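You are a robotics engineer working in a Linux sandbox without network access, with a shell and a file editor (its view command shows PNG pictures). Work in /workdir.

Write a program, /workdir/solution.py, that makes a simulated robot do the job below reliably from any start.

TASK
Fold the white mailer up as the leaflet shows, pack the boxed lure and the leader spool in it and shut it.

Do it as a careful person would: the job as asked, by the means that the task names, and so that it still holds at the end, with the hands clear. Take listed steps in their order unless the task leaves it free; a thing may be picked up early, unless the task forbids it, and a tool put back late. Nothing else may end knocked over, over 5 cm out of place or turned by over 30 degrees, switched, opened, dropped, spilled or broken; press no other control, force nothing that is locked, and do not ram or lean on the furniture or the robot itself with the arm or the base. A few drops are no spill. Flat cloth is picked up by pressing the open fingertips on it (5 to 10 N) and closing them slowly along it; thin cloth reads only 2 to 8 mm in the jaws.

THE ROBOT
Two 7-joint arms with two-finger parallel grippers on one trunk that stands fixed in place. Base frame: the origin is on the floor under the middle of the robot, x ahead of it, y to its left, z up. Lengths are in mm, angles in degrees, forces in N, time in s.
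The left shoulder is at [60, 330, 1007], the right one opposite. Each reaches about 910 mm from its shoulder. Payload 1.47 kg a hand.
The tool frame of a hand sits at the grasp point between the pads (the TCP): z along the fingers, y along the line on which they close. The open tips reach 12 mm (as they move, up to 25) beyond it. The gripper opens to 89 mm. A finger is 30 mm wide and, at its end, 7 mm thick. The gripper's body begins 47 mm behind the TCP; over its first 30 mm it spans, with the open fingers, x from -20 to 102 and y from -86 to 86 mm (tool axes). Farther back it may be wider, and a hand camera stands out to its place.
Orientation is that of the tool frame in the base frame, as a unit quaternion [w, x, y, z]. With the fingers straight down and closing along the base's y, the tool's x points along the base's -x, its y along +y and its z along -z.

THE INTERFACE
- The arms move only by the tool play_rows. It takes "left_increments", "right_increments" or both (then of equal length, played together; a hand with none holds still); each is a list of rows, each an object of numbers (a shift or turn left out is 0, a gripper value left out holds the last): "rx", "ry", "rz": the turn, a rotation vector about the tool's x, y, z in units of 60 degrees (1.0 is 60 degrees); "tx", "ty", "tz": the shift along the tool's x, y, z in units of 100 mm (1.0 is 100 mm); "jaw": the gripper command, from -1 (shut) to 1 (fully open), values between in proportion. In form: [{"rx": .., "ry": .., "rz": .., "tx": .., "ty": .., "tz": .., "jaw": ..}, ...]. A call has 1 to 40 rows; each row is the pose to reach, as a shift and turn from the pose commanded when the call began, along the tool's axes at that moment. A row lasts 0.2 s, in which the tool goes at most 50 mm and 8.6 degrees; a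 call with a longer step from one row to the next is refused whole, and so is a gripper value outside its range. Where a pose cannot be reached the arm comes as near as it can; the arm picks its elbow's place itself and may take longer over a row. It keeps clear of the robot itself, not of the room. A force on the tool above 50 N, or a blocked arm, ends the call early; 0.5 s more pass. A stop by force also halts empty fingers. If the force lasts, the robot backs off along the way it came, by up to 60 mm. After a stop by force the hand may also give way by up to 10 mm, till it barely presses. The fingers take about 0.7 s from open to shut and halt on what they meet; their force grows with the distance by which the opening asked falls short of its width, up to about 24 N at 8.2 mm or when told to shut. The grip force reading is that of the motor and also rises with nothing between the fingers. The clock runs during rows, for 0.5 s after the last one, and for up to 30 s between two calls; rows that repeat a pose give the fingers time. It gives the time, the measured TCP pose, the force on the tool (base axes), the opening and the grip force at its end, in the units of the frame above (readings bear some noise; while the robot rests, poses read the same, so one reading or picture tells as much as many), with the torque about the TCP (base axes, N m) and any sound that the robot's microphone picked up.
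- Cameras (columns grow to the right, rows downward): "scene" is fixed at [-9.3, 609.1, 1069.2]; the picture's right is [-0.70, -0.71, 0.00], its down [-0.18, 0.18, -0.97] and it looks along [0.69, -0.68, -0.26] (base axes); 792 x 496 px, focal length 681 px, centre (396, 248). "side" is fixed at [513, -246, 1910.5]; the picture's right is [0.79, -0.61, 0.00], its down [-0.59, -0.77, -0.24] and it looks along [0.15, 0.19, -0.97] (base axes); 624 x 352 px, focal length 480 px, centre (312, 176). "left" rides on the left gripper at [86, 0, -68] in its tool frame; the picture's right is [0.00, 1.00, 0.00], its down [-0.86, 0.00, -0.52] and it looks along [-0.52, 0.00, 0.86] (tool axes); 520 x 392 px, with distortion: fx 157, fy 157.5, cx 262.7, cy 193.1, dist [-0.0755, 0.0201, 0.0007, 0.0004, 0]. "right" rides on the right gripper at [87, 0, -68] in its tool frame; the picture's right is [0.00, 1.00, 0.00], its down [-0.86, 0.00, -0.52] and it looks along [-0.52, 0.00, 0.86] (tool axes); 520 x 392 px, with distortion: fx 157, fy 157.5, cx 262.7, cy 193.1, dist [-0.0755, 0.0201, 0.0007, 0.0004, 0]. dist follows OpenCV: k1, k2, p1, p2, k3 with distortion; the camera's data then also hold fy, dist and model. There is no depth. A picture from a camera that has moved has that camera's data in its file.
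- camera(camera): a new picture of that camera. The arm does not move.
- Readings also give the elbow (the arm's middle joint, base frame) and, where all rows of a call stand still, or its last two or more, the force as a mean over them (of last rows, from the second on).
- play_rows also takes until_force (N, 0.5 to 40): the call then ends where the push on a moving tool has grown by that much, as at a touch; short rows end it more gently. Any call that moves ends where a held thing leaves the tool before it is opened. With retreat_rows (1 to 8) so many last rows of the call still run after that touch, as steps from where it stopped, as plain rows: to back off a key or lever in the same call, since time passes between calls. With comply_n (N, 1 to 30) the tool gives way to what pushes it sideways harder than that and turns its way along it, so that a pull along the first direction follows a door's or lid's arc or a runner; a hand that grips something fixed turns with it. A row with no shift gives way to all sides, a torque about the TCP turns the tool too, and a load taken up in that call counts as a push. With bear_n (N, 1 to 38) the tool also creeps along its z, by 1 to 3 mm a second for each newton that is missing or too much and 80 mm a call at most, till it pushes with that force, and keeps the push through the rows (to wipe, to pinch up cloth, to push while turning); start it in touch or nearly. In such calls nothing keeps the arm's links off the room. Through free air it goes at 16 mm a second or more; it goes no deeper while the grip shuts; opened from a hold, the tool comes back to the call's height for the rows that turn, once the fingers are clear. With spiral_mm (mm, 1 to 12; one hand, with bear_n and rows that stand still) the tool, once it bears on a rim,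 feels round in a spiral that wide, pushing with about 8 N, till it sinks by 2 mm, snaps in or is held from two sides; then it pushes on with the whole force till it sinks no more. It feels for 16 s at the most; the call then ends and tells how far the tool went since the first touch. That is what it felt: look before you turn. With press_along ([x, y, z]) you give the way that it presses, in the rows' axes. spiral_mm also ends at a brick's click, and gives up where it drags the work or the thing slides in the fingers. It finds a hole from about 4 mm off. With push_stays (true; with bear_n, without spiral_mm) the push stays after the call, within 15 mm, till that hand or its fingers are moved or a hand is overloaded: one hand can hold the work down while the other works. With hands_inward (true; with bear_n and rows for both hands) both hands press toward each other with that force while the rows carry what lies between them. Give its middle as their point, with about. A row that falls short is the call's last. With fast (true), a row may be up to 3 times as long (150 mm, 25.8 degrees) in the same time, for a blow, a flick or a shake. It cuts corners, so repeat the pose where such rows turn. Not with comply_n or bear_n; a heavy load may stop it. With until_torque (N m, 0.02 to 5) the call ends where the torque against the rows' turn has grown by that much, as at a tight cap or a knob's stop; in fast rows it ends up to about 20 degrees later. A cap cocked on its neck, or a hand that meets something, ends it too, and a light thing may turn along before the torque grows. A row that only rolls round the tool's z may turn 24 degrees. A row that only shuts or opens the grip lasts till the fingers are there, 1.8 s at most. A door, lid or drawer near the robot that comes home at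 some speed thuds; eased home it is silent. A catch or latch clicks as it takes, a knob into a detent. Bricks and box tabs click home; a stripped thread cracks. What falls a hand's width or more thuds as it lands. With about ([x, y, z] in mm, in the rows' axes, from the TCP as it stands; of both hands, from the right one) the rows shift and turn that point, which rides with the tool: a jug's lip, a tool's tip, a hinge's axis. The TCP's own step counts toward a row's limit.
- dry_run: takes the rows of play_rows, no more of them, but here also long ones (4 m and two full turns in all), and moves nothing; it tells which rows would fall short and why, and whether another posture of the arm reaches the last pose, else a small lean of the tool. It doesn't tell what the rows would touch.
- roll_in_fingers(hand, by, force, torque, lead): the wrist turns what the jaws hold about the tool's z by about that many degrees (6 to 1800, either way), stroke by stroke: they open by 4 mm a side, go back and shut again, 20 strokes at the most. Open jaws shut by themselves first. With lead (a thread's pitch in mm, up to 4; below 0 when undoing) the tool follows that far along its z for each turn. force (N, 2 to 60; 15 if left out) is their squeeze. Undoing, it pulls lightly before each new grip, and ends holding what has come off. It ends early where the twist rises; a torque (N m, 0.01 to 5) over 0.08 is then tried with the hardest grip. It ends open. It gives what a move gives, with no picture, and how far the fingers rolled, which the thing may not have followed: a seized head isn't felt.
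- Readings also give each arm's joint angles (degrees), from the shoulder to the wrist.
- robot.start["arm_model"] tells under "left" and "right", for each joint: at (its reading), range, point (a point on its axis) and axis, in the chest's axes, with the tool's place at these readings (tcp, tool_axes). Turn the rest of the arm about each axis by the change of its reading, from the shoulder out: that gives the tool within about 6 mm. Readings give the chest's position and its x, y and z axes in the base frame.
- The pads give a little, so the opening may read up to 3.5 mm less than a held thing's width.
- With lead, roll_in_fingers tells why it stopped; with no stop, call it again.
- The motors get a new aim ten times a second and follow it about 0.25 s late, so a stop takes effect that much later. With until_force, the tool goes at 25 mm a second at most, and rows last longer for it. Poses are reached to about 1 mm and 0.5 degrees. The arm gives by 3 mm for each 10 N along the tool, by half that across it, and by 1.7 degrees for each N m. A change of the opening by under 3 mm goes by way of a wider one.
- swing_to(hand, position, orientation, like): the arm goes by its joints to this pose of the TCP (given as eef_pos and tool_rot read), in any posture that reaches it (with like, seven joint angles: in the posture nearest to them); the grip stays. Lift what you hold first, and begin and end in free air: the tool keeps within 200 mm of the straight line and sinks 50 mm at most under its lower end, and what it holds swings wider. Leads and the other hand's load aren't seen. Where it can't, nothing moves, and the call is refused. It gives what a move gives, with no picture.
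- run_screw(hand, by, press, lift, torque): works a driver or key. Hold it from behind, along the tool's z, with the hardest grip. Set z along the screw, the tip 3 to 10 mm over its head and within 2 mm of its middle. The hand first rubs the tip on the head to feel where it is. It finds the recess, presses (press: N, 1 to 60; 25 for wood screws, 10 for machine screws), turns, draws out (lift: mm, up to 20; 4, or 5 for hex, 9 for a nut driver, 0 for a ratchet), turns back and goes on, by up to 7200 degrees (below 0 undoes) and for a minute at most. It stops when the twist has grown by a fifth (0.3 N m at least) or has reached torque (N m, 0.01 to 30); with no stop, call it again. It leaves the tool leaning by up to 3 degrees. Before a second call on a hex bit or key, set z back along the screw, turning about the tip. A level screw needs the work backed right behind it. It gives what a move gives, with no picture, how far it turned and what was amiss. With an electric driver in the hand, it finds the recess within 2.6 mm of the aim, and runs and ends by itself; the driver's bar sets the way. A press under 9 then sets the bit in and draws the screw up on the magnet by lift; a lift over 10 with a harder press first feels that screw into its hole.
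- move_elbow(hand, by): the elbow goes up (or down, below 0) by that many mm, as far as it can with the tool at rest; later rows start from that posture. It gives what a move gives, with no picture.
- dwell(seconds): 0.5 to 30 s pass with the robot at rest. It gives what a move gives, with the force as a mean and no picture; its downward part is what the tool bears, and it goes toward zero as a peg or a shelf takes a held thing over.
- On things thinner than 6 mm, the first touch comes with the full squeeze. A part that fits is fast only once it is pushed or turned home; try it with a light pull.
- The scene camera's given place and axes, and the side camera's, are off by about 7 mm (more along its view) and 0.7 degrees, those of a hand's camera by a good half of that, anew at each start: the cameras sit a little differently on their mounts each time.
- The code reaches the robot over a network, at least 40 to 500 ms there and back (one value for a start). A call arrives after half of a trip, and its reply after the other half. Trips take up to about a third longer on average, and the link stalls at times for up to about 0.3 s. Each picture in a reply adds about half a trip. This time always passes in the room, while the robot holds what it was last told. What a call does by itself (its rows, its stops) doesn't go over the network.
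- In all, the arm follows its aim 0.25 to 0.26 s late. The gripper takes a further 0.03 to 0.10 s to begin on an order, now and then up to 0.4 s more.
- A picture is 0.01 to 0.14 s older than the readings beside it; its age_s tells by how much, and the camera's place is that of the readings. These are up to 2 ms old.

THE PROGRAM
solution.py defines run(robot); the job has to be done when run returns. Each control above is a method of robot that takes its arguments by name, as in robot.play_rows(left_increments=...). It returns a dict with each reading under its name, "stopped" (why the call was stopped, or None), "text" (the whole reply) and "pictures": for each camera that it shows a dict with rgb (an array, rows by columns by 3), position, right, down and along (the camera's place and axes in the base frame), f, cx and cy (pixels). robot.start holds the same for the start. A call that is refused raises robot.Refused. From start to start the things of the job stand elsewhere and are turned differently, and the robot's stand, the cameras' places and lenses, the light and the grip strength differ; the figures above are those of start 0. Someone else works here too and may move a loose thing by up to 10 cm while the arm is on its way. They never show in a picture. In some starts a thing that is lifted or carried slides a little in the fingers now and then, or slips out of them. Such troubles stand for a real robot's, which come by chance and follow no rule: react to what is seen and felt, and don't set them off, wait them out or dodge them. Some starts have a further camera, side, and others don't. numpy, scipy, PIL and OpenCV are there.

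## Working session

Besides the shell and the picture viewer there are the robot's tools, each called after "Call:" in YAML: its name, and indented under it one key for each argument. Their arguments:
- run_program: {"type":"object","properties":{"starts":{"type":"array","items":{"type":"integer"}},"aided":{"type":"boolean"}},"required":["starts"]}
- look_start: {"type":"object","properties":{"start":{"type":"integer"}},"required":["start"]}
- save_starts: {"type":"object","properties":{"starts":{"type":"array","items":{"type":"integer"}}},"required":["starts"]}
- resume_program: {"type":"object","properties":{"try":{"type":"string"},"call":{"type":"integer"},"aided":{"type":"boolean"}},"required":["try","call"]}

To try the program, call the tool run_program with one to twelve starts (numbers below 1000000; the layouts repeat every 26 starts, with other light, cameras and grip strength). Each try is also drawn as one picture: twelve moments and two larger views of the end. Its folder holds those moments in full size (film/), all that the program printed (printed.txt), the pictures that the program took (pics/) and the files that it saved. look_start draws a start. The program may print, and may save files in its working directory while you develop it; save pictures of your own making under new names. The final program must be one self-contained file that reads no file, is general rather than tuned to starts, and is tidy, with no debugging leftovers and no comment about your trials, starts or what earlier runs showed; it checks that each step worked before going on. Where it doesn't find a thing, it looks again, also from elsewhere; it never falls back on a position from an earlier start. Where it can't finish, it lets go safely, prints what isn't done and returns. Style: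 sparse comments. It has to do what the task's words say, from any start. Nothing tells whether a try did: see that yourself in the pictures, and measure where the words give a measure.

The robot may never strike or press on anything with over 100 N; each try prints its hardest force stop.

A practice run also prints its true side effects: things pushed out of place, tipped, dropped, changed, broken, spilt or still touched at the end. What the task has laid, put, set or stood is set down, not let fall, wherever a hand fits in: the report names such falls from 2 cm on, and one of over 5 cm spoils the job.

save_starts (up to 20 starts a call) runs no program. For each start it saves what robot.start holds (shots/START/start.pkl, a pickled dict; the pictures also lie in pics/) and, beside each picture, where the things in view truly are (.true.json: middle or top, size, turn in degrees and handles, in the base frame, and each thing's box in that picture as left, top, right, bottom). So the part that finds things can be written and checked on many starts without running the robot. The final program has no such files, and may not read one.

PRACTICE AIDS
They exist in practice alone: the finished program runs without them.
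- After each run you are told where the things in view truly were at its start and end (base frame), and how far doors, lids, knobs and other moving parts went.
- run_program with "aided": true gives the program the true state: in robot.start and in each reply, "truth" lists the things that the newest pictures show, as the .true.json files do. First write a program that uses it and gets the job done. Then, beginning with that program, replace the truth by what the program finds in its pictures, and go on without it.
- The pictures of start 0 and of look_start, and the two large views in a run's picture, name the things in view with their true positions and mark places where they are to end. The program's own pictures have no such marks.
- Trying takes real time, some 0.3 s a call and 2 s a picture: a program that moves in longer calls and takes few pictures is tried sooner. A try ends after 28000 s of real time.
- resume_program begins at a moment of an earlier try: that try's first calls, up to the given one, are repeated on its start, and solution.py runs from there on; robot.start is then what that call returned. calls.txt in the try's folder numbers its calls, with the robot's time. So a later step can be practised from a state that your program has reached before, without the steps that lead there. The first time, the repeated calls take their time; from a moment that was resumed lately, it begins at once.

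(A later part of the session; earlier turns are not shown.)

Call:
run_program:
  starts: [272,273,274,275,276,277,278,279,280,281,282,283]
  aided: true

```text
start 272: the program ran to its end; ended at 829 s after 367 calls; force stops 0; side effects: leader spool was dropped, not set down; leader spool was let fall 8 cm into its place; picture: runs/068_start272/film.png
truly, at the start (base frame, mm): white mailer middle [570.0, 113.0, 741.0], turned -86.0 degrees; boxed lure middle [769.0, 363.0, 749.0], turned 66.0 degrees; white mailer inside top [574.0, 113.0, 743.0], turned -86.0 degrees; leader spool middle [783.0, -180.0, 748.0], turned 110.0 degrees
truly, at the end (base frame, mm): white mailer middle [546.0, 9.0, 741.0], turned -90.0 degrees; boxed lure middle [578.0, 10.0, 752.0], turned 90.0 degrees; white mailer inside top [550.0, 9.0, 743.0], turned -90.0 degrees; leader spool middle [524.0, -10.0, 751.0], turned -152.0 degrees; white mailer right wall top middle [546.0, -81.0, 803.0], turned to 80.7 degrees (shut 90.0, open 0.0); white mailer left wall top middle [546.0, 99.0, 803.0], turned to 80.6 degrees (shut 90.0, open 0.0); white mailer right outer wall middle [546.0, -85.0, 772.0], turned to 89.6 degrees (shut 90.0, open 0.0); white mailer left outer wall middle [546.0, 102.0, 772.0], turned to 89.6 degrees (shut 90.0, open 0.0); white mailer right lid wing middle [546.0, -68.0, 778.0], turned to 103.0 degrees (shut 90.0, open 0.0); white mailer right inner wall middle [546.0, -78.0, 774.0], turned to 98.5 degrees (shut 90.0, open 0.0); white mailer left lid wing middle [546.0, 86.0, 778.0], turned to 101.7 degrees (shut 90.0, open 0.0); white mailer left inner wall middle [546.0, 95.0, 774.0], turned to 98.6 degrees (shut 90.0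, open 0.0); white mailer right front ear middle [512.0, -81.0, 771.0], turned to 89.5 degrees (shut 90.0, open 0.0); white mailer left front ear middle [512.0, 99.0, 771.0], turned to 89.5 degrees (shut 90.0, open 0.0); white mailer right back ear middle [578.0, -81.0, 770.0], turned to 89.5 degrees (shut 90.0, open 0.0); white mailer left back ear middle [578.0, 99.0, 770.0], turned to 89.5 degrees (shut 90.0, open 0.0)
truly, parts that move: white mailer left front ear turns from 90 (shut) to 0 (open) degrees: -0 at the start, -1.5 to 145.8 on the way, 89.5 at the end; white mailer left outer wall turns from 90 (shut) to 0 (open) degrees: -0 at the start, -0 to 90.4 on the way, 89.6 at the end; white mailer left wall top turns from 90 (shut) to 0 (open) degrees: 0 at the start, 0 to 92.6 on the way, 80.6 at the end; white mailer left inner wall turns from 90 (shut) to 0 (open) degrees: 0 at the start, 0 to 108.7 on the way, 98.6 at the end; white mailer front wall turns from 90 (shut) to 0 (open) degrees: 0 at the start, 0 to 133.4 on the way, 89.1 at the end; white mailer left back ear turns from 90 (shut) to 0 (open) degrees: 0 at the start, -74.6 to 142.7 on the way, 89.5 at the end; white mailer back wall turns from 90 (shut) to 0 (open) degrees: -0 at the start, -0 to 161.3 on the way, 91.3 at the end; white mailer right front ear turns from 90 (shut) to 0 (open) degrees: -0 at the start, -0.2 to 149.5 on the way, 89.5 at the end
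The mailer is folded, packed and shut.

start 273: the program ran to its end; ended at 854 s after 378 calls; force stops 0; side effects: leader spool was dropped, not set down; leader spool was let fall 8 cm into its place; picture: runs/068_start273/film.png
truly, at the start (base frame, mm): white mailer middle [567.0, 23.0, 741.0], turned -93.0 degrees; boxed lure middle [791.0, 299.0, 749.0], turned -120.0 degrees; white mailer inside top [571.0, 23.0, 743.0], turned -93.0 degrees; leader spool middle [745.0, -187.0, 748.0], turned -41.0 degrees; white mailer left inner wall middle [576.0, 214.0, 741.0], turned to 0.0 degrees (shut 90.0, open 0.0); white mailer left wall top middle [574.0, 181.0, 741.0], turned to 0.0 degrees (shut 90.0, open 0.0); white mailer left outer wall middle [573.0, 147.0, 741.0], turned to -0.0 degrees (shut 90.0, open 0.0); white mailer left front ear middle [484.0, 144.0, 741.0], turned to -0.0 degrees (shut 90.0, open 0.0); white mailer left back ear middle [661.0, 135.0, 741.0], turned to 0.0 degrees (shut 90.0, open 0.0); white mailer left lid wing middle [750.0, 120.0, 741.0], turned to 0.0 degrees (shut 90.0, open 0.0); white mailer front wall middle [478.0, 28.0, 741.0], turned to 0.0 degrees (shut 90.0, open 0.0); white mailer back wall middle [657.0, 19.0, 741.0], turned to -0.0 degrees (shut 90.0, open 0.0); white mailer lid middle [744.0, 15.0, 741.0], turned to -0.0 degrees (shut 90.0, open 0.0); white mailer right front ear middle [474.0, -88.0, 741.0], turned to -0.0 degrees (shut 90.0, open 0.0); white mailer right outer wall middle [561.0, -100.0, 741.0], turned to -0.0 degrees (shut 90.0, open 0.0); white mailer right back ear middle [650.0, -97.0, 741.0], turned to 0.0 degrees (shut 90.0, open 0.0)
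truly, at the end (base frame, mm): white mailer middle [545.0, 10.0, 741.0], turned -90.0 degrees; boxed lure middle [578.0, 12.0, 752.0], turned -90.0 degrees; white mailer inside top [549.0, 10.0, 743.0], turned -90.0 degrees; leader spool middle [522.0, -22.0, 751.0], turned 1.0 degrees; white mailer right wall top middle [545.0, -81.0, 803.0], turned to 82.0 degrees (shut 90.0, open 0.0); white mailer left wall top middle [545.0, 100.0, 803.0], turned to 80.7 degrees (shut 90.0, open 0.0); white mailer right outer wall middle [545.0, -84.0, 772.0], turned to 89.6 degrees (shut 90.0, open 0.0); white mailer right lid wing middle [545.0, -67.0, 778.0], turned to 102.9 degrees (shut 90.0, open 0.0); white mailer right inner wall middle [545.0, -77.0, 773.0], turned to 97.2 degrees (shut 90.0, open 0.0); white mailer right front ear middle [512.0, -81.0, 771.0], turned to 89.5 degrees (shut 90.0, open 0.0); white mailer left outer wall middle [545.0, 103.0, 772.0], turned to 89.6 degrees (shut 90.0, open 0.0); white mailer right back ear middle [577.0, -80.0, 770.0], turned to 89.5 degrees (shut 90.0, open 0.0); white mailer left lid wing middle [545.0, 87.0, 778.0], turned to 102.9 degrees (shut 90.0, open 0.0); white mailer left inner wall middle [545.0, 96.0, 774.0], turned to 98.5 degrees (shut 90.0, open 0.0); white mailer left front ear middle [512.0, 100.0, 771.0], turned to 89.5 degrees (shut 90.0, open 0.0); white mailer left back ear middle [577.0, 100.0, 770.0], turned to 89.5 degrees (shut 90.0, open 0.0)
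truly, parts that move: white mailer left inner wall turns from 90 (shut) to 0 (open) degrees: 0 at the start, -0.1 to 100.7 on the way, 98.5 at the end; white mailer left wall top turns from 90 (shut) to 0 (open) degrees: 0 at the start, 0 to 95.1 on the way, 80.7 at the end; white mailer left outer wall turns from 90 (shut) to 0 (open) degrees: -0 at the start, -0 to 90.4 on the way, 89.6 at the end; white mailer left front ear turns from 90 (shut) to 0 (open) degrees: -0 at the start, -0 to 146.7 on the way, 89.5 at the end; white mailer left back ear turns from 90 (shut) to 0 (open) degrees: 0 at the start, -74.3 to 144.7 on the way, 89.5 at the end; white mailer left lid wing turns from 90 (shut) to 0 (open) degrees: 0 at the start, 0 to 172 on the way, 102.9 at the end; white mailer front wall turns from 90 (shut) to 0 (open) degrees: 0 at the start, 0 to 130.2 on the way, 89.1 at the end; white mailer back wall turns from 90 (shut) to 0 (open) degrees: -0 at the start, -0 to 161.3 on the way, 91.3 at the end
The mailer is folded, packed and shut.

start 274: the program ran to its end; ended at 919 s after 378 calls; force stops 0; side effects: leader spool was dropped, not set down; leader spool was let fall 8 cm into its place; picture: runs/068_start274/film.png
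truly, at the start (base frame, mm): white mailer middle [561.0, -161.0, 741.0], turned -77.0 degrees; boxed lure middle [814.0, 281.0, 749.0], turned -65.0 degrees; white mailer inside top [565.0, -160.0, 743.0], turned -77.0 degrees; leader spool middle [720.0, -341.0, 748.0], turned -109.0 degrees; teal t-shirt middle [819.0, 605.0, 751.0]
truly, at the end (base frame, mm): white mailer middle [542.0, 10.0, 741.0], turned -91.0 degrees; boxed lure middle [576.0, 8.0, 752.0], turned -91.0 degrees; white mailer inside top [546.0, 10.0, 743.0], turned -91.0 degrees; leader spool middle [522.0, 10.0, 751.0], turned 67.0 degrees; white mailer right wall top middle [541.0, -80.0, 803.0], turned to 80.5 degrees (shut 90.0, open 0.0); white mailer left wall top middle [542.0, 100.0, 803.0], turned to 80.2 degrees (shut 90.0, open 0.0); white mailer right outer wall middle [541.0, -83.0, 772.0], turned to 89.6 degrees (shut 90.0, open 0.0); white mailer right lid wing middle [541.0, -67.0, 778.0], turned to 101.9 degrees (shut 90.0, open 0.0); white mailer right inner wall middle [541.0, -76.0, 774.0], turned to 98.7 degrees (shut 90.0, open 0.0); white mailer left outer wall middle [542.0, 104.0, 772.0], turned to 89.6 degrees (shut 90.0, open 0.0); white mailer left inner wall middle [542.0, 96.0, 774.0], turned to 99.0 degrees (shut 90.0, open 0.0); white mailer left lid wing middle [543.0, 87.0, 778.0], turned to 102.9 degrees (shut 90.0, open 0.0); white mailer right front ear middle [508.0, -80.0, 771.0], turned to 89.5 degrees (shut 90.0, open 0.0); white mailer right back ear middle [573.0, -80.0, 770.0], turned to 89.5 degrees (shut 90.0, open 0.0); white mailer left front ear middle [509.0, 101.0, 771.0], turned to 89.5 degrees (shut 90.0, open 0.0); white mailer left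 back ear middle [575.0, 100.0, 770.0], turned to 89.5 degrees (shut 90.0, open 0.0)
truly, parts that move: white mailer left inner wall turns from 90 (shut) to 0 (open) degrees: 0 at the start, 0 to 108.4 on the way, 99 at the end; white mailer left wall top turns from 90 (shut) to 0 (open) degrees: 0 at the start, 0 to 93.1 on the way, 80.2 at the end; white mailer left outer wall turns from 90 (shut) to 0 (open) degrees: -0 at the start, -0 to 90.4 on the way, 89.6 at the end; white mailer left back ear turns from 90 (shut) to 0 (open) degrees: 0 at the start, -75.2 to 144 on the way, 89.5 at the end; white mailer left front ear turns from 90 (shut) to 0 (open) degrees: -0 at the start, -0.1 to 147.4 on the way, 89.5 at the end; white mailer left lid wing turns from 90 (shut) to 0 (open) degrees: 0 at the start, 0 to 172 on the way, 102.9 at the end; white mailer front wall turns from 90 (shut) to 0 (open) degrees: 0 at the start, 0 to 133.9 on the way, 89.1 at the end; white mailer right front ear turns from 90 (shut) to 0 (open) degrees: -0 at the start, -0.2 to 147.1 on the way, 89.5 at the end
The mailer is folded, packed and shut.

start 275: the program ran to its end; ended at 887 s after 366 calls; force stops 0; side effects: none; picture: runs/068_start275/film.png
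truly, at the start (base frame, mm): white mailer middle [608.0, 117.0, 741.0], turned -75.0 degrees; boxed lure middle [673.0, 495.0, 749.0], turned -123.0 degrees; white mailer inside top [611.0, 118.0, 743.0], turned -75.0 degrees; leader spool middle [739.0, -189.0, 748.0], turned 8.0 degrees
truly, at the end (base frame, mm): white mailer middle [544.0, 9.0, 741.0], turned -90.0 degrees; boxed lure middle [575.0, 9.0, 752.0], turned -91.0 degrees; white mailer inside top [548.0, 9.0, 743.0], turned -90.0 degrees; leader spool middle [524.0, 9.0, 751.0], turned 43.0 degrees; white mailer right wall top middle [544.0, -82.0, 803.0], turned to 80.9 degrees (shut 90.0, open 0.0); white mailer left wall top middle [544.0, 99.0, 803.0], turned to 83.8 degrees (shut 90.0, open 0.0); white mailer left outer wall middle [544.0, 102.0, 772.0], turned to 89.6 degrees (shut 90.0, open 0.0); white mailer right outer wall middle [544.0, -85.0, 772.0], turned to 89.6 degrees (shut 90.0, open 0.0); white mailer right lid wing middle [544.0, -68.0, 778.0], turned to 103.0 degrees (shut 90.0, open 0.0); white mailer right inner wall middle [544.0, -78.0, 774.0], turned to 98.4 degrees (shut 90.0, open 0.0); white mailer left lid wing middle [544.0, 86.0, 778.0], turned to 102.9 degrees (shut 90.0, open 0.0); white mailer left inner wall middle [544.0, 95.0, 773.0], turned to 95.5 degrees (shut 90.0, open 0.0); white mailer left front ear middle [511.0, 99.0, 771.0], turned to 89.5 degrees (shut 90.0, open 0.0); white mailer right front ear middle [510.0, -81.0, 771.0], turned to 89.5 degrees (shut 90.0, open 0.0); white mailer right back ear middle [576.0, -82.0, 770.0], turned to 89.5 degrees (shut 90.0, open 0.0); white mailer left back ear middle [576.0, 99.0, 770.0], turned to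 89.5 degrees (shut 90.0, open 0.0)
truly, parts that move: white mailer left front ear turns from 90 (shut) to 0 (open) degrees: -0 at the start, -0 to 147.2 on the way, 89.5 at the end; white mailer left outer wall turns from 90 (shut) to 0 (open) degrees: -0 at the start, -0 to 90.4 on the way, 89.6 at the end; white mailer left wall top turns from 90 (shut) to 0 (open) degrees: 0 at the start, 0 to 98.6 on the way, 83.8 at the end; white mailer left inner wall turns from 90 (shut) to 0 (open) degrees: 0 at the start, 0 to 101.9 on the way, 95.5 at the end; white mailer front wall turns from 90 (shut) to 0 (open) degrees: 0 at the start, 0 to 132.8 on the way, 89.1 at the end; white mailer left back ear turns from 90 (shut) to 0 (open) degrees: 0 at the start, -74.7 to 144 on the way, 89.5 at the end; white mailer back wall turns from 90 (shut) to 0 (open) degrees: -0 at the start, -0 to 161.4 on the way, 91.3 at the end; white mailer right front ear turns from 90 (shut) to 0 (open) degrees: -0 at the start, -0.9 to 151.8 on the way, 89.5 at the end
The mailer is folded, packed and shut.

start 276: the program ran to its end; ended at 485 s after 208 calls; force stops 0; side effects: none; picture: runs/068_start276/film.png
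truly, at the start (base frame, mm): white mailer middle [580.0, -58.0, 741.0], turned -114.0 degrees; boxed lure middle [816.0, 292.0, 749.0], turned -82.0 degrees; white mailer inside top [584.0, -60.0, 743.0], turned -114.0 degrees; leader spool middle [720.0, -406.0, 748.0], turned 177.0 degrees; teal t-shirt middle [819.0, 505.0, 751.0]
truly, at the end (base frame, mm): white mailer middle [592.0, 12.0, 741.0], turned -90.0 degrees; boxed lure middle [645.0, 341.0, 749.0], turned -78.0 degrees; white mailer inside top [596.0, 12.0, 743.0], turned -90.0 degrees; leader spool middle [720.0, -406.0, 748.0], turned 177.0 degrees; white mailer left front ear middle [558.0, 107.0, 771.0], turned to 78.5 degrees (shut 90.0, open 0.0); white mailer left inner wall middle [592.0, 203.0, 743.0], turned to -0.0 degrees (shut 90.0, open 0.0); white mailer left lid wing middle [659.0, 117.0, 861.0], turned to 0.4 degrees (shut 90.0, open 0.0); white mailer left wall top middle [592.0, 170.0, 742.0], turned to 0.1 degrees (shut 90.0, open 0.0); white mailer right wall top middle [592.0, -78.0, 803.0], turned to 79.9 degrees (shut 90.0, open 0.0); white mailer right lid wing middle [659.0, -93.0, 861.0], turned to 0.0 degrees (shut 90.0, open 0.0); white mailer left outer wall middle [592.0, 136.0, 742.0], turned to 0.6 degrees (shut 90.0, open 0.0); white mailer right front ear middle [559.0, -78.0, 771.0], turned to 89.5 degrees (shut 90.0, open 0.0); white mailer left back ear middle [627.0, 108.0, 773.0], turned to 77.2 degrees (shut 90.0, open 0.0); white mailer right outer wall middle [592.0, -82.0, 772.0], turned to 89.6 degrees (shut 90.0, open 0.0); white mailer right inner wall middle [592.0, -74.0, 774.0], turned to 99.3 degrees (shut 90.0, open 0.0); white mailer front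 wall middle [533.0, 12.0, 772.0], turned to 89.7 degrees (shut 90.0, open 0.0)
truly, parts that move: white mailer left front ear turns from 90 (shut) to 0 (open) degrees: -0 at the start, -1.3 to 149.1 on the way, 78.5 at the end; white mailer left inner wall turns from 90 (shut) to 0 (open) degrees: 0 at the start, 0 to 0 on the way, -0 at the end; white mailer left wall top turns from 90 (shut) to 0 (open) degrees: 0 at the start, 0 to 0.2 on the way, 0.1 at the end; white mailer left outer wall turns from 90 (shut) to 0 (open) degrees: -0 at the start, -0 to 1.8 on the way, 0.6 at the end; white mailer front wall turns from 90 (shut) to 0 (open) degrees: 0 at the start, 0 to 131.2 on the way, 89.7 at the end; white mailer left back ear turns from 90 (shut) to 0 (open) degrees: 0 at the start, -75.7 to 143.7 on the way, 77.2 at the end; white mailer right inner wall turns from 90 (shut) to 0 (open) degrees: 0 at the start, 0 to 105.8 on the way, 99.3 at the end; white mailer right wall top turns from 90 (shut) to 0 (open) degrees: 0 at the start, -0.7 to 96.4 on the way, 79.9 at the end
Stopped: left hand out of reach, approached as far as the arm can: row 5 (row 5: joint 6 at its end (1 is at the shoulder); short by 11.0 mm and 0.0 degrees). Not done: fold the left side, pack the boxed lure, pack the leader spool, shut the lid.

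start 277: the program ran to its end; ended at 1217 s after 551 calls; force stops 0; side effects: none; picture: runs/068_start277/film.png
truly, at the start (base frame, mm): white mailer middle [583.0, -17.0, 741.0], turned -93.0 degrees; boxed lure middle [781.0, 210.0, 749.0], turned -99.0 degrees; white mailer inside top [587.0, -17.0, 743.0], turned -93.0 degrees; leader spool middle [683.0, -345.0, 748.0], turned 49.0 degrees; white mailer left front ear middle [502.0, 104.0, 741.0], turned to -0.0 degrees (shut 90.0, open 0.0); white mailer right inner wall middle [572.0, -208.0, 741.0], turned to 0.0 degrees (shut 90.0, open 0.0); white mailer left inner wall middle [594.0, 174.0, 741.0], turned to 0.0 degrees (shut 90.0, open 0.0); white mailer left wall top middle [593.0, 140.0, 741.0], turned to 0.0 degrees (shut 90.0, open 0.0); white mailer right front ear middle [489.0, -128.0, 741.0], turned to -0.0 degrees (shut 90.0, open 0.0); white mailer right wall top middle [574.0, -175.0, 741.0], turned to 0.0 degrees (shut 90.0, open 0.0); white mailer left outer wall middle [591.0, 107.0, 741.0], turned to -0.0 degrees (shut 90.0, open 0.0); white mailer right outer wall middle [576.0, -141.0, 741.0], turned to -0.0 degrees (shut 90.0, open 0.0); white mailer front wall middle [494.0, -12.0, 741.0], turned to 0.0 degrees (shut 90.0, open 0.0); white mailer right back ear middle [665.0, -138.0, 741.0], turned to 0.0 degrees (shut 90.0, open 0.0); white mailer left back ear middle [678.0, 94.0, 741.0], turned to 0.0 degrees (shut 90.0, open 0.0); white mailer back wall middle [673.0, -22.0, 741.0], turned to -0.0 degrees (shut 90.0, open 0.0)
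truly, at the end (base frame, mm): white mailer middle [528.0, 6.0, 741.0], turned -90.0 degrees; boxed lure middle [562.0, 5.0, 752.0], turned -90.0 degrees; white mailer inside top [532.0, 6.0, 743.0], turned -90.0 degrees; leader spool middle [500.0, 5.0, 751.0], turned -6.0 degrees; white mailer right wall top middle [528.0, -85.0, 803.0], turned to 81.2 degrees (shut 90.0, open 0.0); white mailer left wall top middle [528.0, 96.0, 803.0], turned to 81.6 degrees (shut 90.0, open 0.0); white mailer right outer wall middle [528.0, -88.0, 772.0], turned to 89.6 degrees (shut 90.0, open 0.0); white mailer right lid wing middle [528.0, -72.0, 778.0], turned to 101.8 degrees (shut 90.0, open 0.0); white mailer right inner wall middle [528.0, -81.0, 774.0], turned to 98.1 degrees (shut 90.0, open 0.0); white mailer left outer wall middle [528.0, 99.0, 772.0], turned to 89.6 degrees (shut 90.0, open 0.0); white mailer left lid wing middle [528.0, 83.0, 778.0], turned to 101.7 degrees (shut 90.0, open 0.0); white mailer left inner wall middle [528.0, 92.0, 773.0], turned to 97.7 degrees (shut 90.0, open 0.0); white mailer right front ear middle [495.0, -85.0, 771.0], turned to 89.5 degrees (shut 90.0, open 0.0); white mailer right back ear middle [560.0, -84.0, 770.0], turned to 89.5 degrees (shut 90.0, open 0.0); white mailer left front ear middle [494.0, 96.0, 771.0], turned to 89.5 degrees (shut 90.0, open 0.0); white mailer left back ear middle [560.0, 96.0, 770.0], turned to 89.5 degrees (shut 90.0, open 0.0)
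truly, parts that move: white mailer left front ear turns from 90 (shut) to 0 (open) degrees: -0 at the start, -0.9 to 144.9 on the way, 89.5 at the end; white mailer right inner wall turns from 90 (shut) to 0 (open) degrees: 0 at the start, -6 to 109.9 on the way, 98.1 at the end; white mailer left inner wall turns from 90 (shut) to 0 (open) degrees: 0 at the start, -1.7 to 102.1 on the way, 97.7 at the end; white mailer left wall top turns from 90 (shut) to 0 (open) degrees: 0 at the start, 0 to 97.7 on the way, 81.6 at the end; white mailer right front ear turns from 90 (shut) to 0 (open) degrees: -0 at the start, -0.6 to 151.8 on the way, 89.5 at the end; white mailer right wall top turns from 90 (shut) to 0 (open) degrees: 0 at the start, -21.4 to 98.3 on the way, 81.2 at the end; white mailer left outer wall turns from 90 (shut) to 0 (open) degrees: -0 at the start, -0 to 90.4 on the way, 89.6 at the end; white mailer right outer wall turns from 90 (shut) to 0 (open) degrees: -0 at the start, -0 to 90.4 on the way, 89.6 at the end
The mailer is folded, packed and shut.

start 278: the program ran to its end; ended at 1215 s after 482 calls; force stops 0; side effects: none; picture: runs/068_start278/film.png
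truly, at the start (base frame, mm): white mailer middle [569.0, -6.0, 741.0], turned -81.0 degrees; boxed lure middle [698.0, 280.0, 749.0], turned -63.0 degrees; white mailer inside top [573.0, -5.0, 743.0], turned -81.0 degrees; leader spool middle [745.0, -362.0, 748.0], turned -129.0 degrees
truly, at the end (base frame, mm): white mailer middle [542.0, 9.0, 741.0], turned -90.0 degrees; boxed lure middle [575.0, 10.0, 752.0], turned -92.0 degrees; white mailer inside top [546.0, 9.0, 743.0], turned -90.0 degrees; leader spool middle [526.0, 9.0, 751.0], turned -137.0 degrees; white mailer right wall top middle [542.0, -81.0, 803.0], turned to 83.0 degrees (shut 90.0, open 0.0); white mailer left wall top middle [542.0, 99.0, 803.0], turned to 81.0 degrees (shut 90.0, open 0.0); white mailer right outer wall middle [542.0, -84.0, 772.0], turned to 89.6 degrees (shut 90.0, open 0.0); white mailer right lid wing middle [542.0, -68.0, 778.0], turned to 102.1 degrees (shut 90.0, open 0.0); white mailer right inner wall middle [542.0, -77.0, 773.0], turned to 96.3 degrees (shut 90.0, open 0.0); white mailer left outer wall middle [542.0, 103.0, 772.0], turned to 89.6 degrees (shut 90.0, open 0.0); white mailer left lid wing middle [542.0, 86.0, 778.0], turned to 101.9 degrees (shut 90.0, open 0.0); white mailer left inner wall middle [542.0, 96.0, 774.0], turned to 98.2 degrees (shut 90.0, open 0.0); white mailer right front ear middle [509.0, -81.0, 771.0], turned to 89.5 degrees (shut 90.0, open 0.0); white mailer right back ear middle [574.0, -81.0, 770.0], turned to 89.5 degrees (shut 90.0, open 0.0); white mailer left front ear middle [509.0, 99.0, 771.0], turned to 89.5 degrees (shut 90.0, open 0.0); white mailer left back ear middle [574.0, 99.0, 770.0], turned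 to 89.5 degrees (shut 90.0, open 0.0)
truly, parts that move: white mailer left inner wall turns from 90 (shut) to 0 (open) degrees: 0 at the start, -0.5 to 106.3 on the way, 98.2 at the end; white mailer left wall top turns from 90 (shut) to 0 (open) degrees: 0 at the start, 0 to 97.7 on the way, 81 at the end; white mailer left outer wall turns from 90 (shut) to 0 (open) degrees: -0 at the start, -0 to 90.4 on the way, 89.6 at the end; white mailer left front ear turns from 90 (shut) to 0 (open) degrees: -0 at the start, -1 to 149.9 on the way, 89.5 at the end; white mailer left back ear turns from 90 (shut) to 0 (open) degrees: 0 at the start, -75.8 to 142.8 on the way, 89.5 at the end; white mailer left lid wing turns from 90 (shut) to 0 (open) degrees: 0 at the start, -0.8 to 172 on the way, 101.9 at the end; white mailer front wall turns from 90 (shut) to 0 (open) degrees: 0 at the start, 0 to 131.2 on the way, 89.1 at the end; white mailer back wall turns from 90 (shut) to 0 (open) degrees: -0 at the start, -0 to 161.7 on the way, 91.3 at the end
The mailer is folded, packed and shut.

start 279: the program ran to its end; ended at 869 s after 411 calls; force stops 0; side effects: leader spool was dropped, not set down; leader spool was let fall 6 cm into its place; picture: runs/068_start279/film.png
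truly, at the start (base frame, mm): white mailer middle [569.0, 101.0, 741.0], turned -112.0 degrees; boxed lure middle [834.0, 271.0, 749.0], turned -78.0 degrees; white mailer inside top [573.0, 100.0, 743.0], turned -112.0 degrees; leader spool middle [747.0, -217.0, 748.0], turned 36.0 degrees; white mailer front wall middle [487.0, 135.0, 741.0], turned to 0.0 degrees (shut 90.0, open 0.0); white mailer left front ear middle [531.0, 242.0, 741.0], turned to -0.0 degrees (shut 90.0, open 0.0); white mailer right front ear middle [444.0, 27.0, 741.0], turned to -0.0 degrees (shut 90.0, open 0.0); white mailer left outer wall middle [616.0, 216.0, 741.0], turned to -0.0 degrees (shut 90.0, open 0.0); white mailer left wall top middle [629.0, 248.0, 741.0], turned to 0.0 degrees (shut 90.0, open 0.0); white mailer left inner wall middle [641.0, 278.0, 741.0], turned to 0.0 degrees (shut 90.0, open 0.0); white mailer right outer wall middle [523.0, -14.0, 741.0], turned to -0.0 degrees (shut 90.0, open 0.0); white mailer right wall top middle [510.0, -45.0, 741.0], turned to 0.0 degrees (shut 90.0, open 0.0); white mailer back wall middle [653.0, 68.0, 741.0], turned to -0.0 degrees (shut 90.0, open 0.0); white mailer left back ear middle [695.0, 176.0, 741.0], turned to 0.0 degrees (shut 90.0, open 0.0); white mailer right inner wall middle [498.0, -76.0, 741.0], turned to 0.0 degrees (shut 90.0, open 0.0); white mailer right back ear middle [608.0, -39.0, 741.0], turned to 0.0 degrees (shut 90.0, open 0.0)
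truly, at the end (base frame, mm): white mailer middle [588.0, 9.0, 741.0], turned -90.0 degrees; boxed lure middle [619.0, 8.0, 752.0], turned -90.0 degrees; white mailer inside top [592.0, 9.0, 743.0], turned -90.0 degrees; leader spool middle [566.0, -131.0, 767.0], turned 0.0 degrees; white mailer left wall top middle [587.0, 99.0, 803.0], turned to 79.7 degrees (shut 90.0, open 0.0); white mailer left front ear middle [554.0, 99.0, 771.0], turned to 89.5 degrees (shut 90.0, open 0.0); white mailer left lid wing middle [657.0, 114.0, 860.0], turned to 0.4 degrees (shut 90.0, open 0.0); white mailer right wall top middle [588.0, -81.0, 803.0], turned to 80.3 degrees (shut 90.0, open 0.0); white mailer right front ear middle [555.0, -81.0, 771.0], turned to 89.5 degrees (shut 90.0, open 0.0); white mailer left outer wall middle [587.0, 102.0, 772.0], turned to 89.6 degrees (shut 90.0, open 0.0); white mailer right lid wing middle [658.0, -95.0, 860.0], turned to 0.0 degrees (shut 90.0, open 0.0); white mailer left inner wall middle [587.0, 95.0, 774.0], turned to 99.5 degrees (shut 90.0, open 0.0); white mailer right outer wall middle [588.0, -85.0, 772.0], turned to 89.6 degrees (shut 90.0, open 0.0); white mailer right inner wall middle [588.0, -77.0, 774.0], turned to 98.9 degrees (shut 90.0, open 0.0); white mailer left back ear middle [623.0, 99.0, 773.0], turned to 89.5 degrees (shut 90.0, open 0.0); white mailer right back ear middle [623.0, -81.0, 773.0], turned to 89.5 degrees (shut 90.0, open 0.0)
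truly, parts that move: white mailer front wall turns from 90 (shut) to 0 (open) degrees: 0 at the start, 0 to 131.5 on the way, 89.2 at the end; white mailer left front ear turns from 90 (shut) to 0 (open) degrees: -0 at the start, -0.4 to 146.5 on the way, 89.5 at the end; white mailer right front ear turns from 90 (shut) to 0 (open) degrees: -0 at the start, -0.1 to 149.1 on the way, 89.5 at the end; white mailer left outer wall turns from 90 (shut) to 0 (open) degrees: -0 at the start, -0 to 90.4 on the way, 89.6 at the end; white mailer left wall top turns from 90 (shut) to 0 (open) degrees: 0 at the start, 0 to 91.5 on the way, 79.7 at the end; white mailer left inner wall turns from 90 (shut) to 0 (open) degrees: 0 at the start, 0 to 109.5 on the way, 99.5 at the end; white mailer right outer wall turns from 90 (shut) to 0 (open) degrees: -0 at the start, -0 to 90.4 on the way, 89.6 at the end; white mailer right wall top turns from 90 (shut) to 0 (open) degrees: 0 at the start, -21.5 to 96.7 on the way, 80.3 at the end
Stopped: the leader spool is not in sight. Not done: pack the leader spool, shut the lid.

start 280: the program ran to its end; ended at 977 s after 397 calls; force stops 0; side effects: leader spool was dropped, not set down; leader spool was let fall 8 cm into its place; picture: runs/068_start280/film.png
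truly, at the start (base frame, mm): white mailer middle [611.0, -12.0, 741.0], turned 61.0 degrees; boxed lure middle [760.0, 393.0, 749.0], turned -82.0 degrees; white mailer inside top [608.0, -10.0, 743.0], turned 61.0 degrees; leader spool middle [702.0, -333.0, 748.0], turned 72.0 degrees; white mailer tuck flap middle [383.0, 117.0, 741.0], turned to -0.0 degrees (shut 90.0, open 0.0); white mailer right lid wing middle [507.0, 167.0, 741.0], turned to 0.0 degrees (shut 90.0, open 0.0); white mailer lid middle [457.0, 76.0, 741.0], turned to -0.0 degrees (shut 90.0, open 0.0); white mailer back wall middle [533.0, 32.0, 741.0], turned to -0.0 degrees (shut 90.0, open 0.0); white mailer right back ear middle [591.0, 133.0, 741.0], turned to 0.0 degrees (shut 90.0, open 0.0); white mailer left lid wing middle [404.0, -15.0, 741.0], turned to 0.0 degrees (shut 90.0, open 0.0); white mailer left back ear middle [477.0, -69.0, 741.0], turned to 0.0 degrees (shut 90.0, open 0.0); white mailer right outer wall middle [672.0, 96.0, 741.0], turned to -0.0 degrees (shut 90.0, open 0.0); white mailer right wall top middle [689.0, 126.0, 741.0], turned to 0.0 degrees (shut 90.0, open 0.0); white mailer right inner wall middle [705.0, 155.0, 741.0], turned to 0.0 degrees (shut 90.0, open 0.0); white mailer left outer wall middle [550.0, -120.0, 741.0], turned to -0.0 degrees (shut 90.0, open 0.0)
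truly, at the end (base frame, mm): white mailer middle [544.0, 9.0, 741.0], turned -90.0 degrees; boxed lure middle [576.0, 11.0, 752.0], turned 89.0 degrees; white mailer inside top [548.0, 9.0, 743.0], turned -90.0 degrees; leader spool middle [521.0, -21.0, 751.0], turned 117.0 degrees; white mailer left wall top middle [544.0, 99.0, 803.0], turned to 80.9 degrees (shut 90.0, open 0.0); white mailer right wall top middle [543.0, -82.0, 803.0], turned to 81.0 degrees (shut 90.0, open 0.0); white mailer left outer wall middle [544.0, 102.0, 772.0], turned to 89.6 degrees (shut 90.0, open 0.0); white mailer right outer wall middle [543.0, -85.0, 772.0], turned to 89.6 degrees (shut 90.0, open 0.0); white mailer left lid wing middle [544.0, 85.0, 778.0], turned to 103.0 degrees (shut 90.0, open 0.0); white mailer left inner wall middle [544.0, 95.0, 774.0], turned to 98.4 degrees (shut 90.0, open 0.0); white mailer right lid wing middle [543.0, -69.0, 778.0], turned to 102.1 degrees (shut 90.0, open 0.0); white mailer right inner wall middle [543.0, -78.0, 774.0], turned to 98.3 degrees (shut 90.0, open 0.0); white mailer left front ear middle [511.0, 99.0, 771.0], turned to 89.5 degrees (shut 90.0, open 0.0); white mailer right front ear middle [510.0, -81.0, 771.0], turned to 89.5 degrees (shut 90.0, open 0.0); white mailer left back ear middle [577.0, 98.0, 770.0], turned to 89.5 degrees (shut 90.0, open 0.0); white mailer right back ear middle [575.0, -82.0, 770.0], turned to 89.5 degrees (shut 90.0, open 0.0)
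truly, parts that move: white mailer tuck flap turns from 90 (shut) to 0 (open) degrees: -0 at the start, -0 to 108.3 on the way, 88.5 at the end; white mailer right lid wing turns from 90 (shut) to 0 (open) degrees: 0 at the start, 0 to 172 on the way, 102.1 at the end; white mailer lid turns from 90 (shut) to 0 (open) degrees: -0 at the start, -4.3 to 91.1 on the way, 91 at the end; white mailer back wall turns from 90 (shut) to 0 (open) degrees: -0 at the start, -0 to 161.4 on the way, 91.3 at the end; white mailer right back ear turns from 90 (shut) to 0 (open) degrees: 0 at the start, -74.7 to 146 on the way, 89.5 at the end; white mailer left lid wing turns from 90 (shut) to 0 (open) degrees: 0 at the start, 0 to 172 on the way, 103 at the end; white mailer left back ear turns from 90 (shut) to 0 (open) degrees: 0 at the start, -74.7 to 145.1 on the way, 89.5 at the end; white mailer right outer wall turns from 90 (shut) to 0 (open) degrees: -0 at the start, -0 to 90.4 on the way, 89.6 at the end
The mailer is folded, packed and shut.

start 281: the program ran to its end; ended at 904 s after 424 calls; force stops 0; side effects: leader spool was dropped, not set down; leader spool was let fall 9 cm into its place; picture: runs/068_start281/film.png
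truly, at the start (base frame, mm): white mailer middle [614.0, 71.0, 741.0], turned 152.0 degrees; boxed lure middle [586.0, 310.0, 749.0], turned -177.0 degrees; white mailer inside top [612.0, 68.0, 743.0], turned 152.0 degrees; leader spool middle [736.0, -167.0, 748.0], turned 101.0 degrees; white mailer right front ear middle [553.0, 204.0, 741.0], turned to -0.0 degrees (shut 90.0, open 0.0); white mailer right inner wall middle [445.0, 161.0, 741.0], turned to -0.0 degrees (shut 90.0, open 0.0); white mailer right wall top middle [474.0, 145.0, 741.0], turned to -0.0 degrees (shut 90.0, open 0.0); white mailer right outer wall middle [504.0, 129.0, 741.0], turned to -0.0 degrees (shut 90.0, open 0.0); white mailer tuck flap middle [491.0, -160.0, 741.0], turned to -0.0 degrees (shut 90.0, open 0.0); white mailer lid middle [531.0, -86.0, 741.0], turned to -0.0 degrees (shut 90.0, open 0.0); white mailer right back ear middle [470.0, 48.0, 741.0], turned to -0.0 degrees (shut 90.0, open 0.0); white mailer right lid wing middle [438.0, -37.0, 741.0], turned to -0.0 degrees (shut 90.0, open 0.0); white mailer front wall middle [656.0, 150.0, 741.0], turned to 0.0 degrees (shut 90.0, open 0.0); white mailer left lid wing middle [623.0, -135.0, 741.0], turned to 0.0 degrees (shut 90.0, open 0.0); white mailer back wall middle [572.0, -8.0, 741.0], turned to -0.0 degrees (shut 90.0, open 0.0); white mailer left back ear middle [675.0, -61.0, 741.0], turned to 0.0 degrees (shut 90.0, open 0.0)
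truly, at the end (base frame, mm): white mailer middle [593.0, 12.0, 741.0], turned -94.0 degrees; boxed lure middle [625.0, 10.0, 752.0], turned -95.0 degrees; white mailer inside top [597.0, 12.0, 743.0], turned -94.0 degrees; leader spool middle [566.0, -115.0, 748.0], turned 140.0 degrees; white mailer left wall top middle [600.0, 102.0, 803.0], turned to 79.9 degrees (shut 90.0, open 0.0); white mailer left front ear middle [566.0, 104.0, 771.0], turned to 89.5 degrees (shut 90.0, open 0.0); white mailer left lid wing middle [670.0, 111.0, 860.0], turned to 0.4 degrees (shut 90.0, open 0.0); white mailer right wall top middle [587.0, -78.0, 803.0], turned to 80.3 degrees (shut 90.0, open 0.0); white mailer right lid wing middle [656.0, -97.0, 860.0], turned to -0.1 degrees (shut 90.0, open 0.0); white mailer left outer wall middle [600.0, 105.0, 772.0], turned to 89.6 degrees (shut 90.0, open 0.0); white mailer left inner wall middle [599.0, 98.0, 774.0], turned to 99.4 degrees (shut 90.0, open 0.0); white mailer right front ear middle [554.0, -76.0, 771.0], turned to 89.5 degrees (shut 90.0, open 0.0); white mailer right outer wall middle [587.0, -81.0, 772.0], turned to 89.6 degrees (shut 90.0, open 0.0); white mailer right inner wall middle [587.0, -74.0, 774.0], turned to 98.9 degrees (shut 90.0, open 0.0); white mailer left back ear middle [635.0, 99.0, 773.0], turned to 89.5 degrees (shut 90.0, open 0.0); white mailer front wall middle [534.0, 16.0, 772.0], turned to 89.2 degrees (shut 90.0, open 0.0)
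truly, parts that move: white mailer right front ear turns from 90 (shut) to 0 (open) degrees: -0 at the start, -0.1 to 148.7 on the way, 89.5 at the end; white mailer right inner wall turns from 90 (shut) to 0 (open) degrees: -0 at the start, -5.6 to 109.6 on the way, 98.9 at the end; white mailer right wall top turns from 90 (shut) to 0 (open) degrees: -0 at the start, -21.1 to 94.7 on the way, 80.3 at the end; white mailer right outer wall turns from 90 (shut) to 0 (open) degrees: -0 at the start, -0.1 to 90.4 on the way, 89.6 at the end; white mailer tuck flap turns from 90 (shut) to 0 (open) degrees: -0 at the start, -0.8 to 0.4 on the way, -0.6 at the end; white mailer lid turns from 90 (shut) to 0 (open) degrees: -0 at the start, -3.1 to 11.1 on the way, 0.6 at the end; white mailer right back ear turns from 90 (shut) to 0 (open) degrees: -0 at the start, -74.3 to 145 on the way, 89.5 at the end; white mailer right lid wing turns from 90 (shut) to 0 (open) degrees: -0 at the start, -0.9 to 0.4 on the way, -0.1 at the end
Stopped: the leader spool cannot be moved. Not done: pack the leader spool, shut the lid.

start 282: the program ran to its end; ended at 984 s after 451 calls; force stops 0; side effects: leader spool was dropped, not set down; leader spool was let fall 8 cm into its place; picture: runs/068_start282/film.png
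truly, at the start (base frame, mm): white mailer middle [579.0, 60.0, 741.0], turned -95.0 degrees; boxed lure middle [778.0, 313.0, 749.0], turned -4.0 degrees; white mailer inside top [583.0, 59.0, 743.0], turned -95.0 degrees; leader spool middle [721.0, -222.0, 748.0], turned 112.0 degrees; white mailer right front ear middle [481.0, -49.0, 741.0], turned to -0.0 degrees (shut 90.0, open 0.0); white mailer right inner wall middle [563.0, -131.0, 741.0], turned to 0.0 degrees (shut 90.0, open 0.0); white mailer right wall top middle [565.0, -98.0, 741.0], turned to 0.0 degrees (shut 90.0, open 0.0); white mailer right outer wall middle [568.0, -64.0, 741.0], turned to -0.0 degrees (shut 90.0, open 0.0); white mailer front wall middle [490.0, 67.0, 741.0], turned to 0.0 degrees (shut 90.0, open 0.0); white mailer right back ear middle [657.0, -64.0, 741.0], turned to 0.0 degrees (shut 90.0, open 0.0); white mailer back wall middle [668.0, 52.0, 741.0], turned to -0.0 degrees (shut 90.0, open 0.0); white mailer right lid wing middle [748.0, -59.0, 741.0], turned to 0.0 degrees (shut 90.0, open 0.0); white mailer left front ear middle [500.0, 183.0, 741.0], turned to -0.0 degrees (shut 90.0, open 0.0)
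truly, at the end (base frame, mm): white mailer middle [545.0, 10.0, 741.0], turned -90.0 degrees; boxed lure middle [577.0, 12.0, 752.0], turned 88.0 degrees; white mailer inside top [549.0, 10.0, 743.0], turned -90.0 degrees; leader spool middle [522.0, -22.0, 751.0], turned -153.0 degrees; white mailer right wall top middle [545.0, -80.0, 803.0], turned to 81.0 degrees (shut 90.0, open 0.0); white mailer left wall top middle [545.0, 100.0, 803.0], turned to 80.2 degrees (shut 90.0, open 0.0); white mailer right outer wall middle [545.0, -83.0, 772.0], turned to 89.6 degrees (shut 90.0, open 0.0); white mailer right lid wing middle [545.0, -67.0, 778.0], turned to 102.9 degrees (shut 90.0, open 0.0); white mailer right inner wall middle [545.0, -76.0, 774.0], turned to 98.2 degrees (shut 90.0, open 0.0); white mailer left outer wall middle [545.0, 104.0, 772.0], turned to 89.6 degrees (shut 90.0, open 0.0); white mailer left lid wing middle [545.0, 88.0, 778.0], turned to 101.7 degrees (shut 90.0, open 0.0); white mailer left inner wall middle [545.0, 97.0, 774.0], turned to 99.1 degrees (shut 90.0, open 0.0); white mailer right front ear middle [511.0, -80.0, 771.0], turned to 89.5 degrees (shut 90.0, open 0.0); white mailer right back ear middle [577.0, -80.0, 770.0], turned to 89.5 degrees (shut 90.0, open 0.0); white mailer left front ear middle [511.0, 100.0, 771.0], turned to 89.5 degrees (shut 90.0, open 0.0); white mailer left back ear middle [577.0, 100.0, 770.0], turned to 89.5 degrees (shut 90.0, open 0.0)
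truly, parts that move: white mailer right front ear turns from 90 (shut) to 0 (open) degrees: -0 at the start, -0.1 to 145.9 on the way, 89.5 at the end; white mailer right inner wall turns from 90 (shut) to 0 (open) degrees: 0 at the start, -1 to 109.1 on the way, 98.2 at the end; white mailer right wall top turns from 90 (shut) to 0 (open) degrees: 0 at the start, -0.7 to 96.6 on the way, 81 at the end; white mailer right outer wall turns from 90 (shut) to 0 (open) degrees: -0 at the start, -0 to 90.4 on the way, 89.6 at the end; white mailer front wall turns from 90 (shut) to 0 (open) degrees: 0 at the start, 0 to 132 on the way, 89.1 at the end; white mailer right back ear turns from 90 (shut) to 0 (open) degrees: 0 at the start, -76.1 to 146.4 on the way, 89.5 at the end; white mailer back wall turns from 90 (shut) to 0 (open) degrees: -0 at the start, -0 to 161.8 on the way, 91.3 at the end; white mailer right lid wing turns from 90 (shut) to 0 (open) degrees: 0 at the start, 0 to 172 on the way, 102.9 at the end
The mailer is folded, packed and shut.

start 283: the program ran to its end; ended at 876 s after 391 calls; force stops 0; side effects: none; picture: runs/068_start283/film.png
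truly, at the start (base frame, mm): white mailer middle [572.0, 48.0, 741.0], turned -94.0 degrees; boxed lure middle [781.0, 262.0, 749.0], turned 99.0 degrees; white mailer inside top [576.0, 47.0, 743.0], turned -94.0 degrees; leader spool middle [652.0, -338.0, 748.0], turned 86.0 degrees; white mailer right front ear middle [475.0, -61.0, 741.0], turned to -0.0 degrees (shut 90.0, open 0.0); white mailer right inner wall middle [557.0, -143.0, 741.0], turned to 0.0 degrees (shut 90.0, open 0.0); white mailer right wall top middle [559.0, -110.0, 741.0], turned to 0.0 degrees (shut 90.0, open 0.0); white mailer right outer wall middle [562.0, -76.0, 741.0], turned to -0.0 degrees (shut 90.0, open 0.0); white mailer front wall middle [483.0, 55.0, 741.0], turned to 0.0 degrees (shut 90.0, open 0.0); white mailer right back ear middle [651.0, -75.0, 741.0], turned to 0.0 degrees (shut 90.0, open 0.0); white mailer back wall middle [661.0, 41.0, 741.0], turned to -0.0 degrees (shut 90.0, open 0.0); white mailer right lid wing middle [741.0, -70.0, 741.0], turned to 0.0 degrees (shut 90.0, open 0.0)
truly, at the end (base frame, mm): white mailer middle [592.0, 8.0, 741.0], turned -89.0 degrees; boxed lure middle [622.0, 7.0, 752.0], turned 90.0 degrees; white mailer inside top [596.0, 8.0, 743.0], turned -89.0 degrees; leader spool middle [567.0, -300.0, 748.0], turned -126.0 degrees; white mailer left wall top middle [590.0, 98.0, 803.0], turned to 80.5 degrees (shut 90.0, open 0.0); white mailer left front ear middle [557.0, 97.0, 771.0], turned to 89.5 degrees (shut 90.0, open 0.0); white mailer left lid wing middle [659.0, 113.0, 861.0], turned to 0.3 degrees (shut 90.0, open 0.0); white mailer right wall top middle [593.0, -83.0, 803.0], turned to 82.6 degrees (shut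 90.0, open 0.0); white mailer right front ear middle [559.0, -83.0, 771.0], turned to 89.5 degrees (shut 90.0, open 0.0); white mailer left outer wall middle [590.0, 101.0, 772.0], turned to 89.6 degrees (shut 90.0, open 0.0); white mailer right lid wing middle [662.0, -96.0, 861.0], turned to 0.0 degrees (shut 90.0, open 0.0); white mailer left inner wall middle [590.0, 94.0, 774.0], turned to 98.7 degrees (shut 90.0, open 0.0); white mailer right outer wall middle [593.0, -86.0, 772.0], turned to 89.6 degrees (shut 90.0, open 0.0); white mailer right inner wall middle [593.0, -79.0, 773.0], turned to 96.7 degrees (shut 90.0, open 0.0); white mailer left back ear middle [625.0, 98.0, 773.0], turned to 89.5 degrees (shut 90.0, open 0.0); white mailer right back ear middle [628.0, -82.0, 773.0], turned to 89.5 degrees (shut 90.0, open 0.0)
truly, parts that move: white mailer right front ear turns from 90 (shut) to 0 (open) degrees: -0 at the start, -0.1 to 149.7 on the way, 89.5 at the end; white mailer right inner wall turns from 90 (shut) to 0 (open) degrees: 0 at the start, -1.4 to 100 on the way, 96.7 at the end; white mailer right wall top turns from 90 (shut) to 0 (open) degrees: 0 at the start, -0.7 to 98.1 on the way, 82.6 at the end; white mailer right outer wall turns from 90 (shut) to 0 (open) degrees: -0 at the start, -0 to 90.4 on the way, 89.6 at the end; white mailer front wall turns from 90 (shut) to 0 (open) degrees: 0 at the start, 0 to 132.3 on the way, 88.5 at the end; white mailer right back ear turns from 90 (shut) to 0 (open) degrees: 0 at the start, -75.5 to 146.3 on the way, 89.5 at the end; white mailer back wall turns from 90 (shut) to 0 (open) degrees: -0 at the start, -0 to 161.6 on the way, 85 at the end; white mailer right lid wing turns from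 90 (shut) to 0 (open) degrees: 0 at the start, 0 to 0 on the way, 0 at the end
Stopped: the leader spool is not in sight. Not done: pack the leader spool, shut the lid.
```

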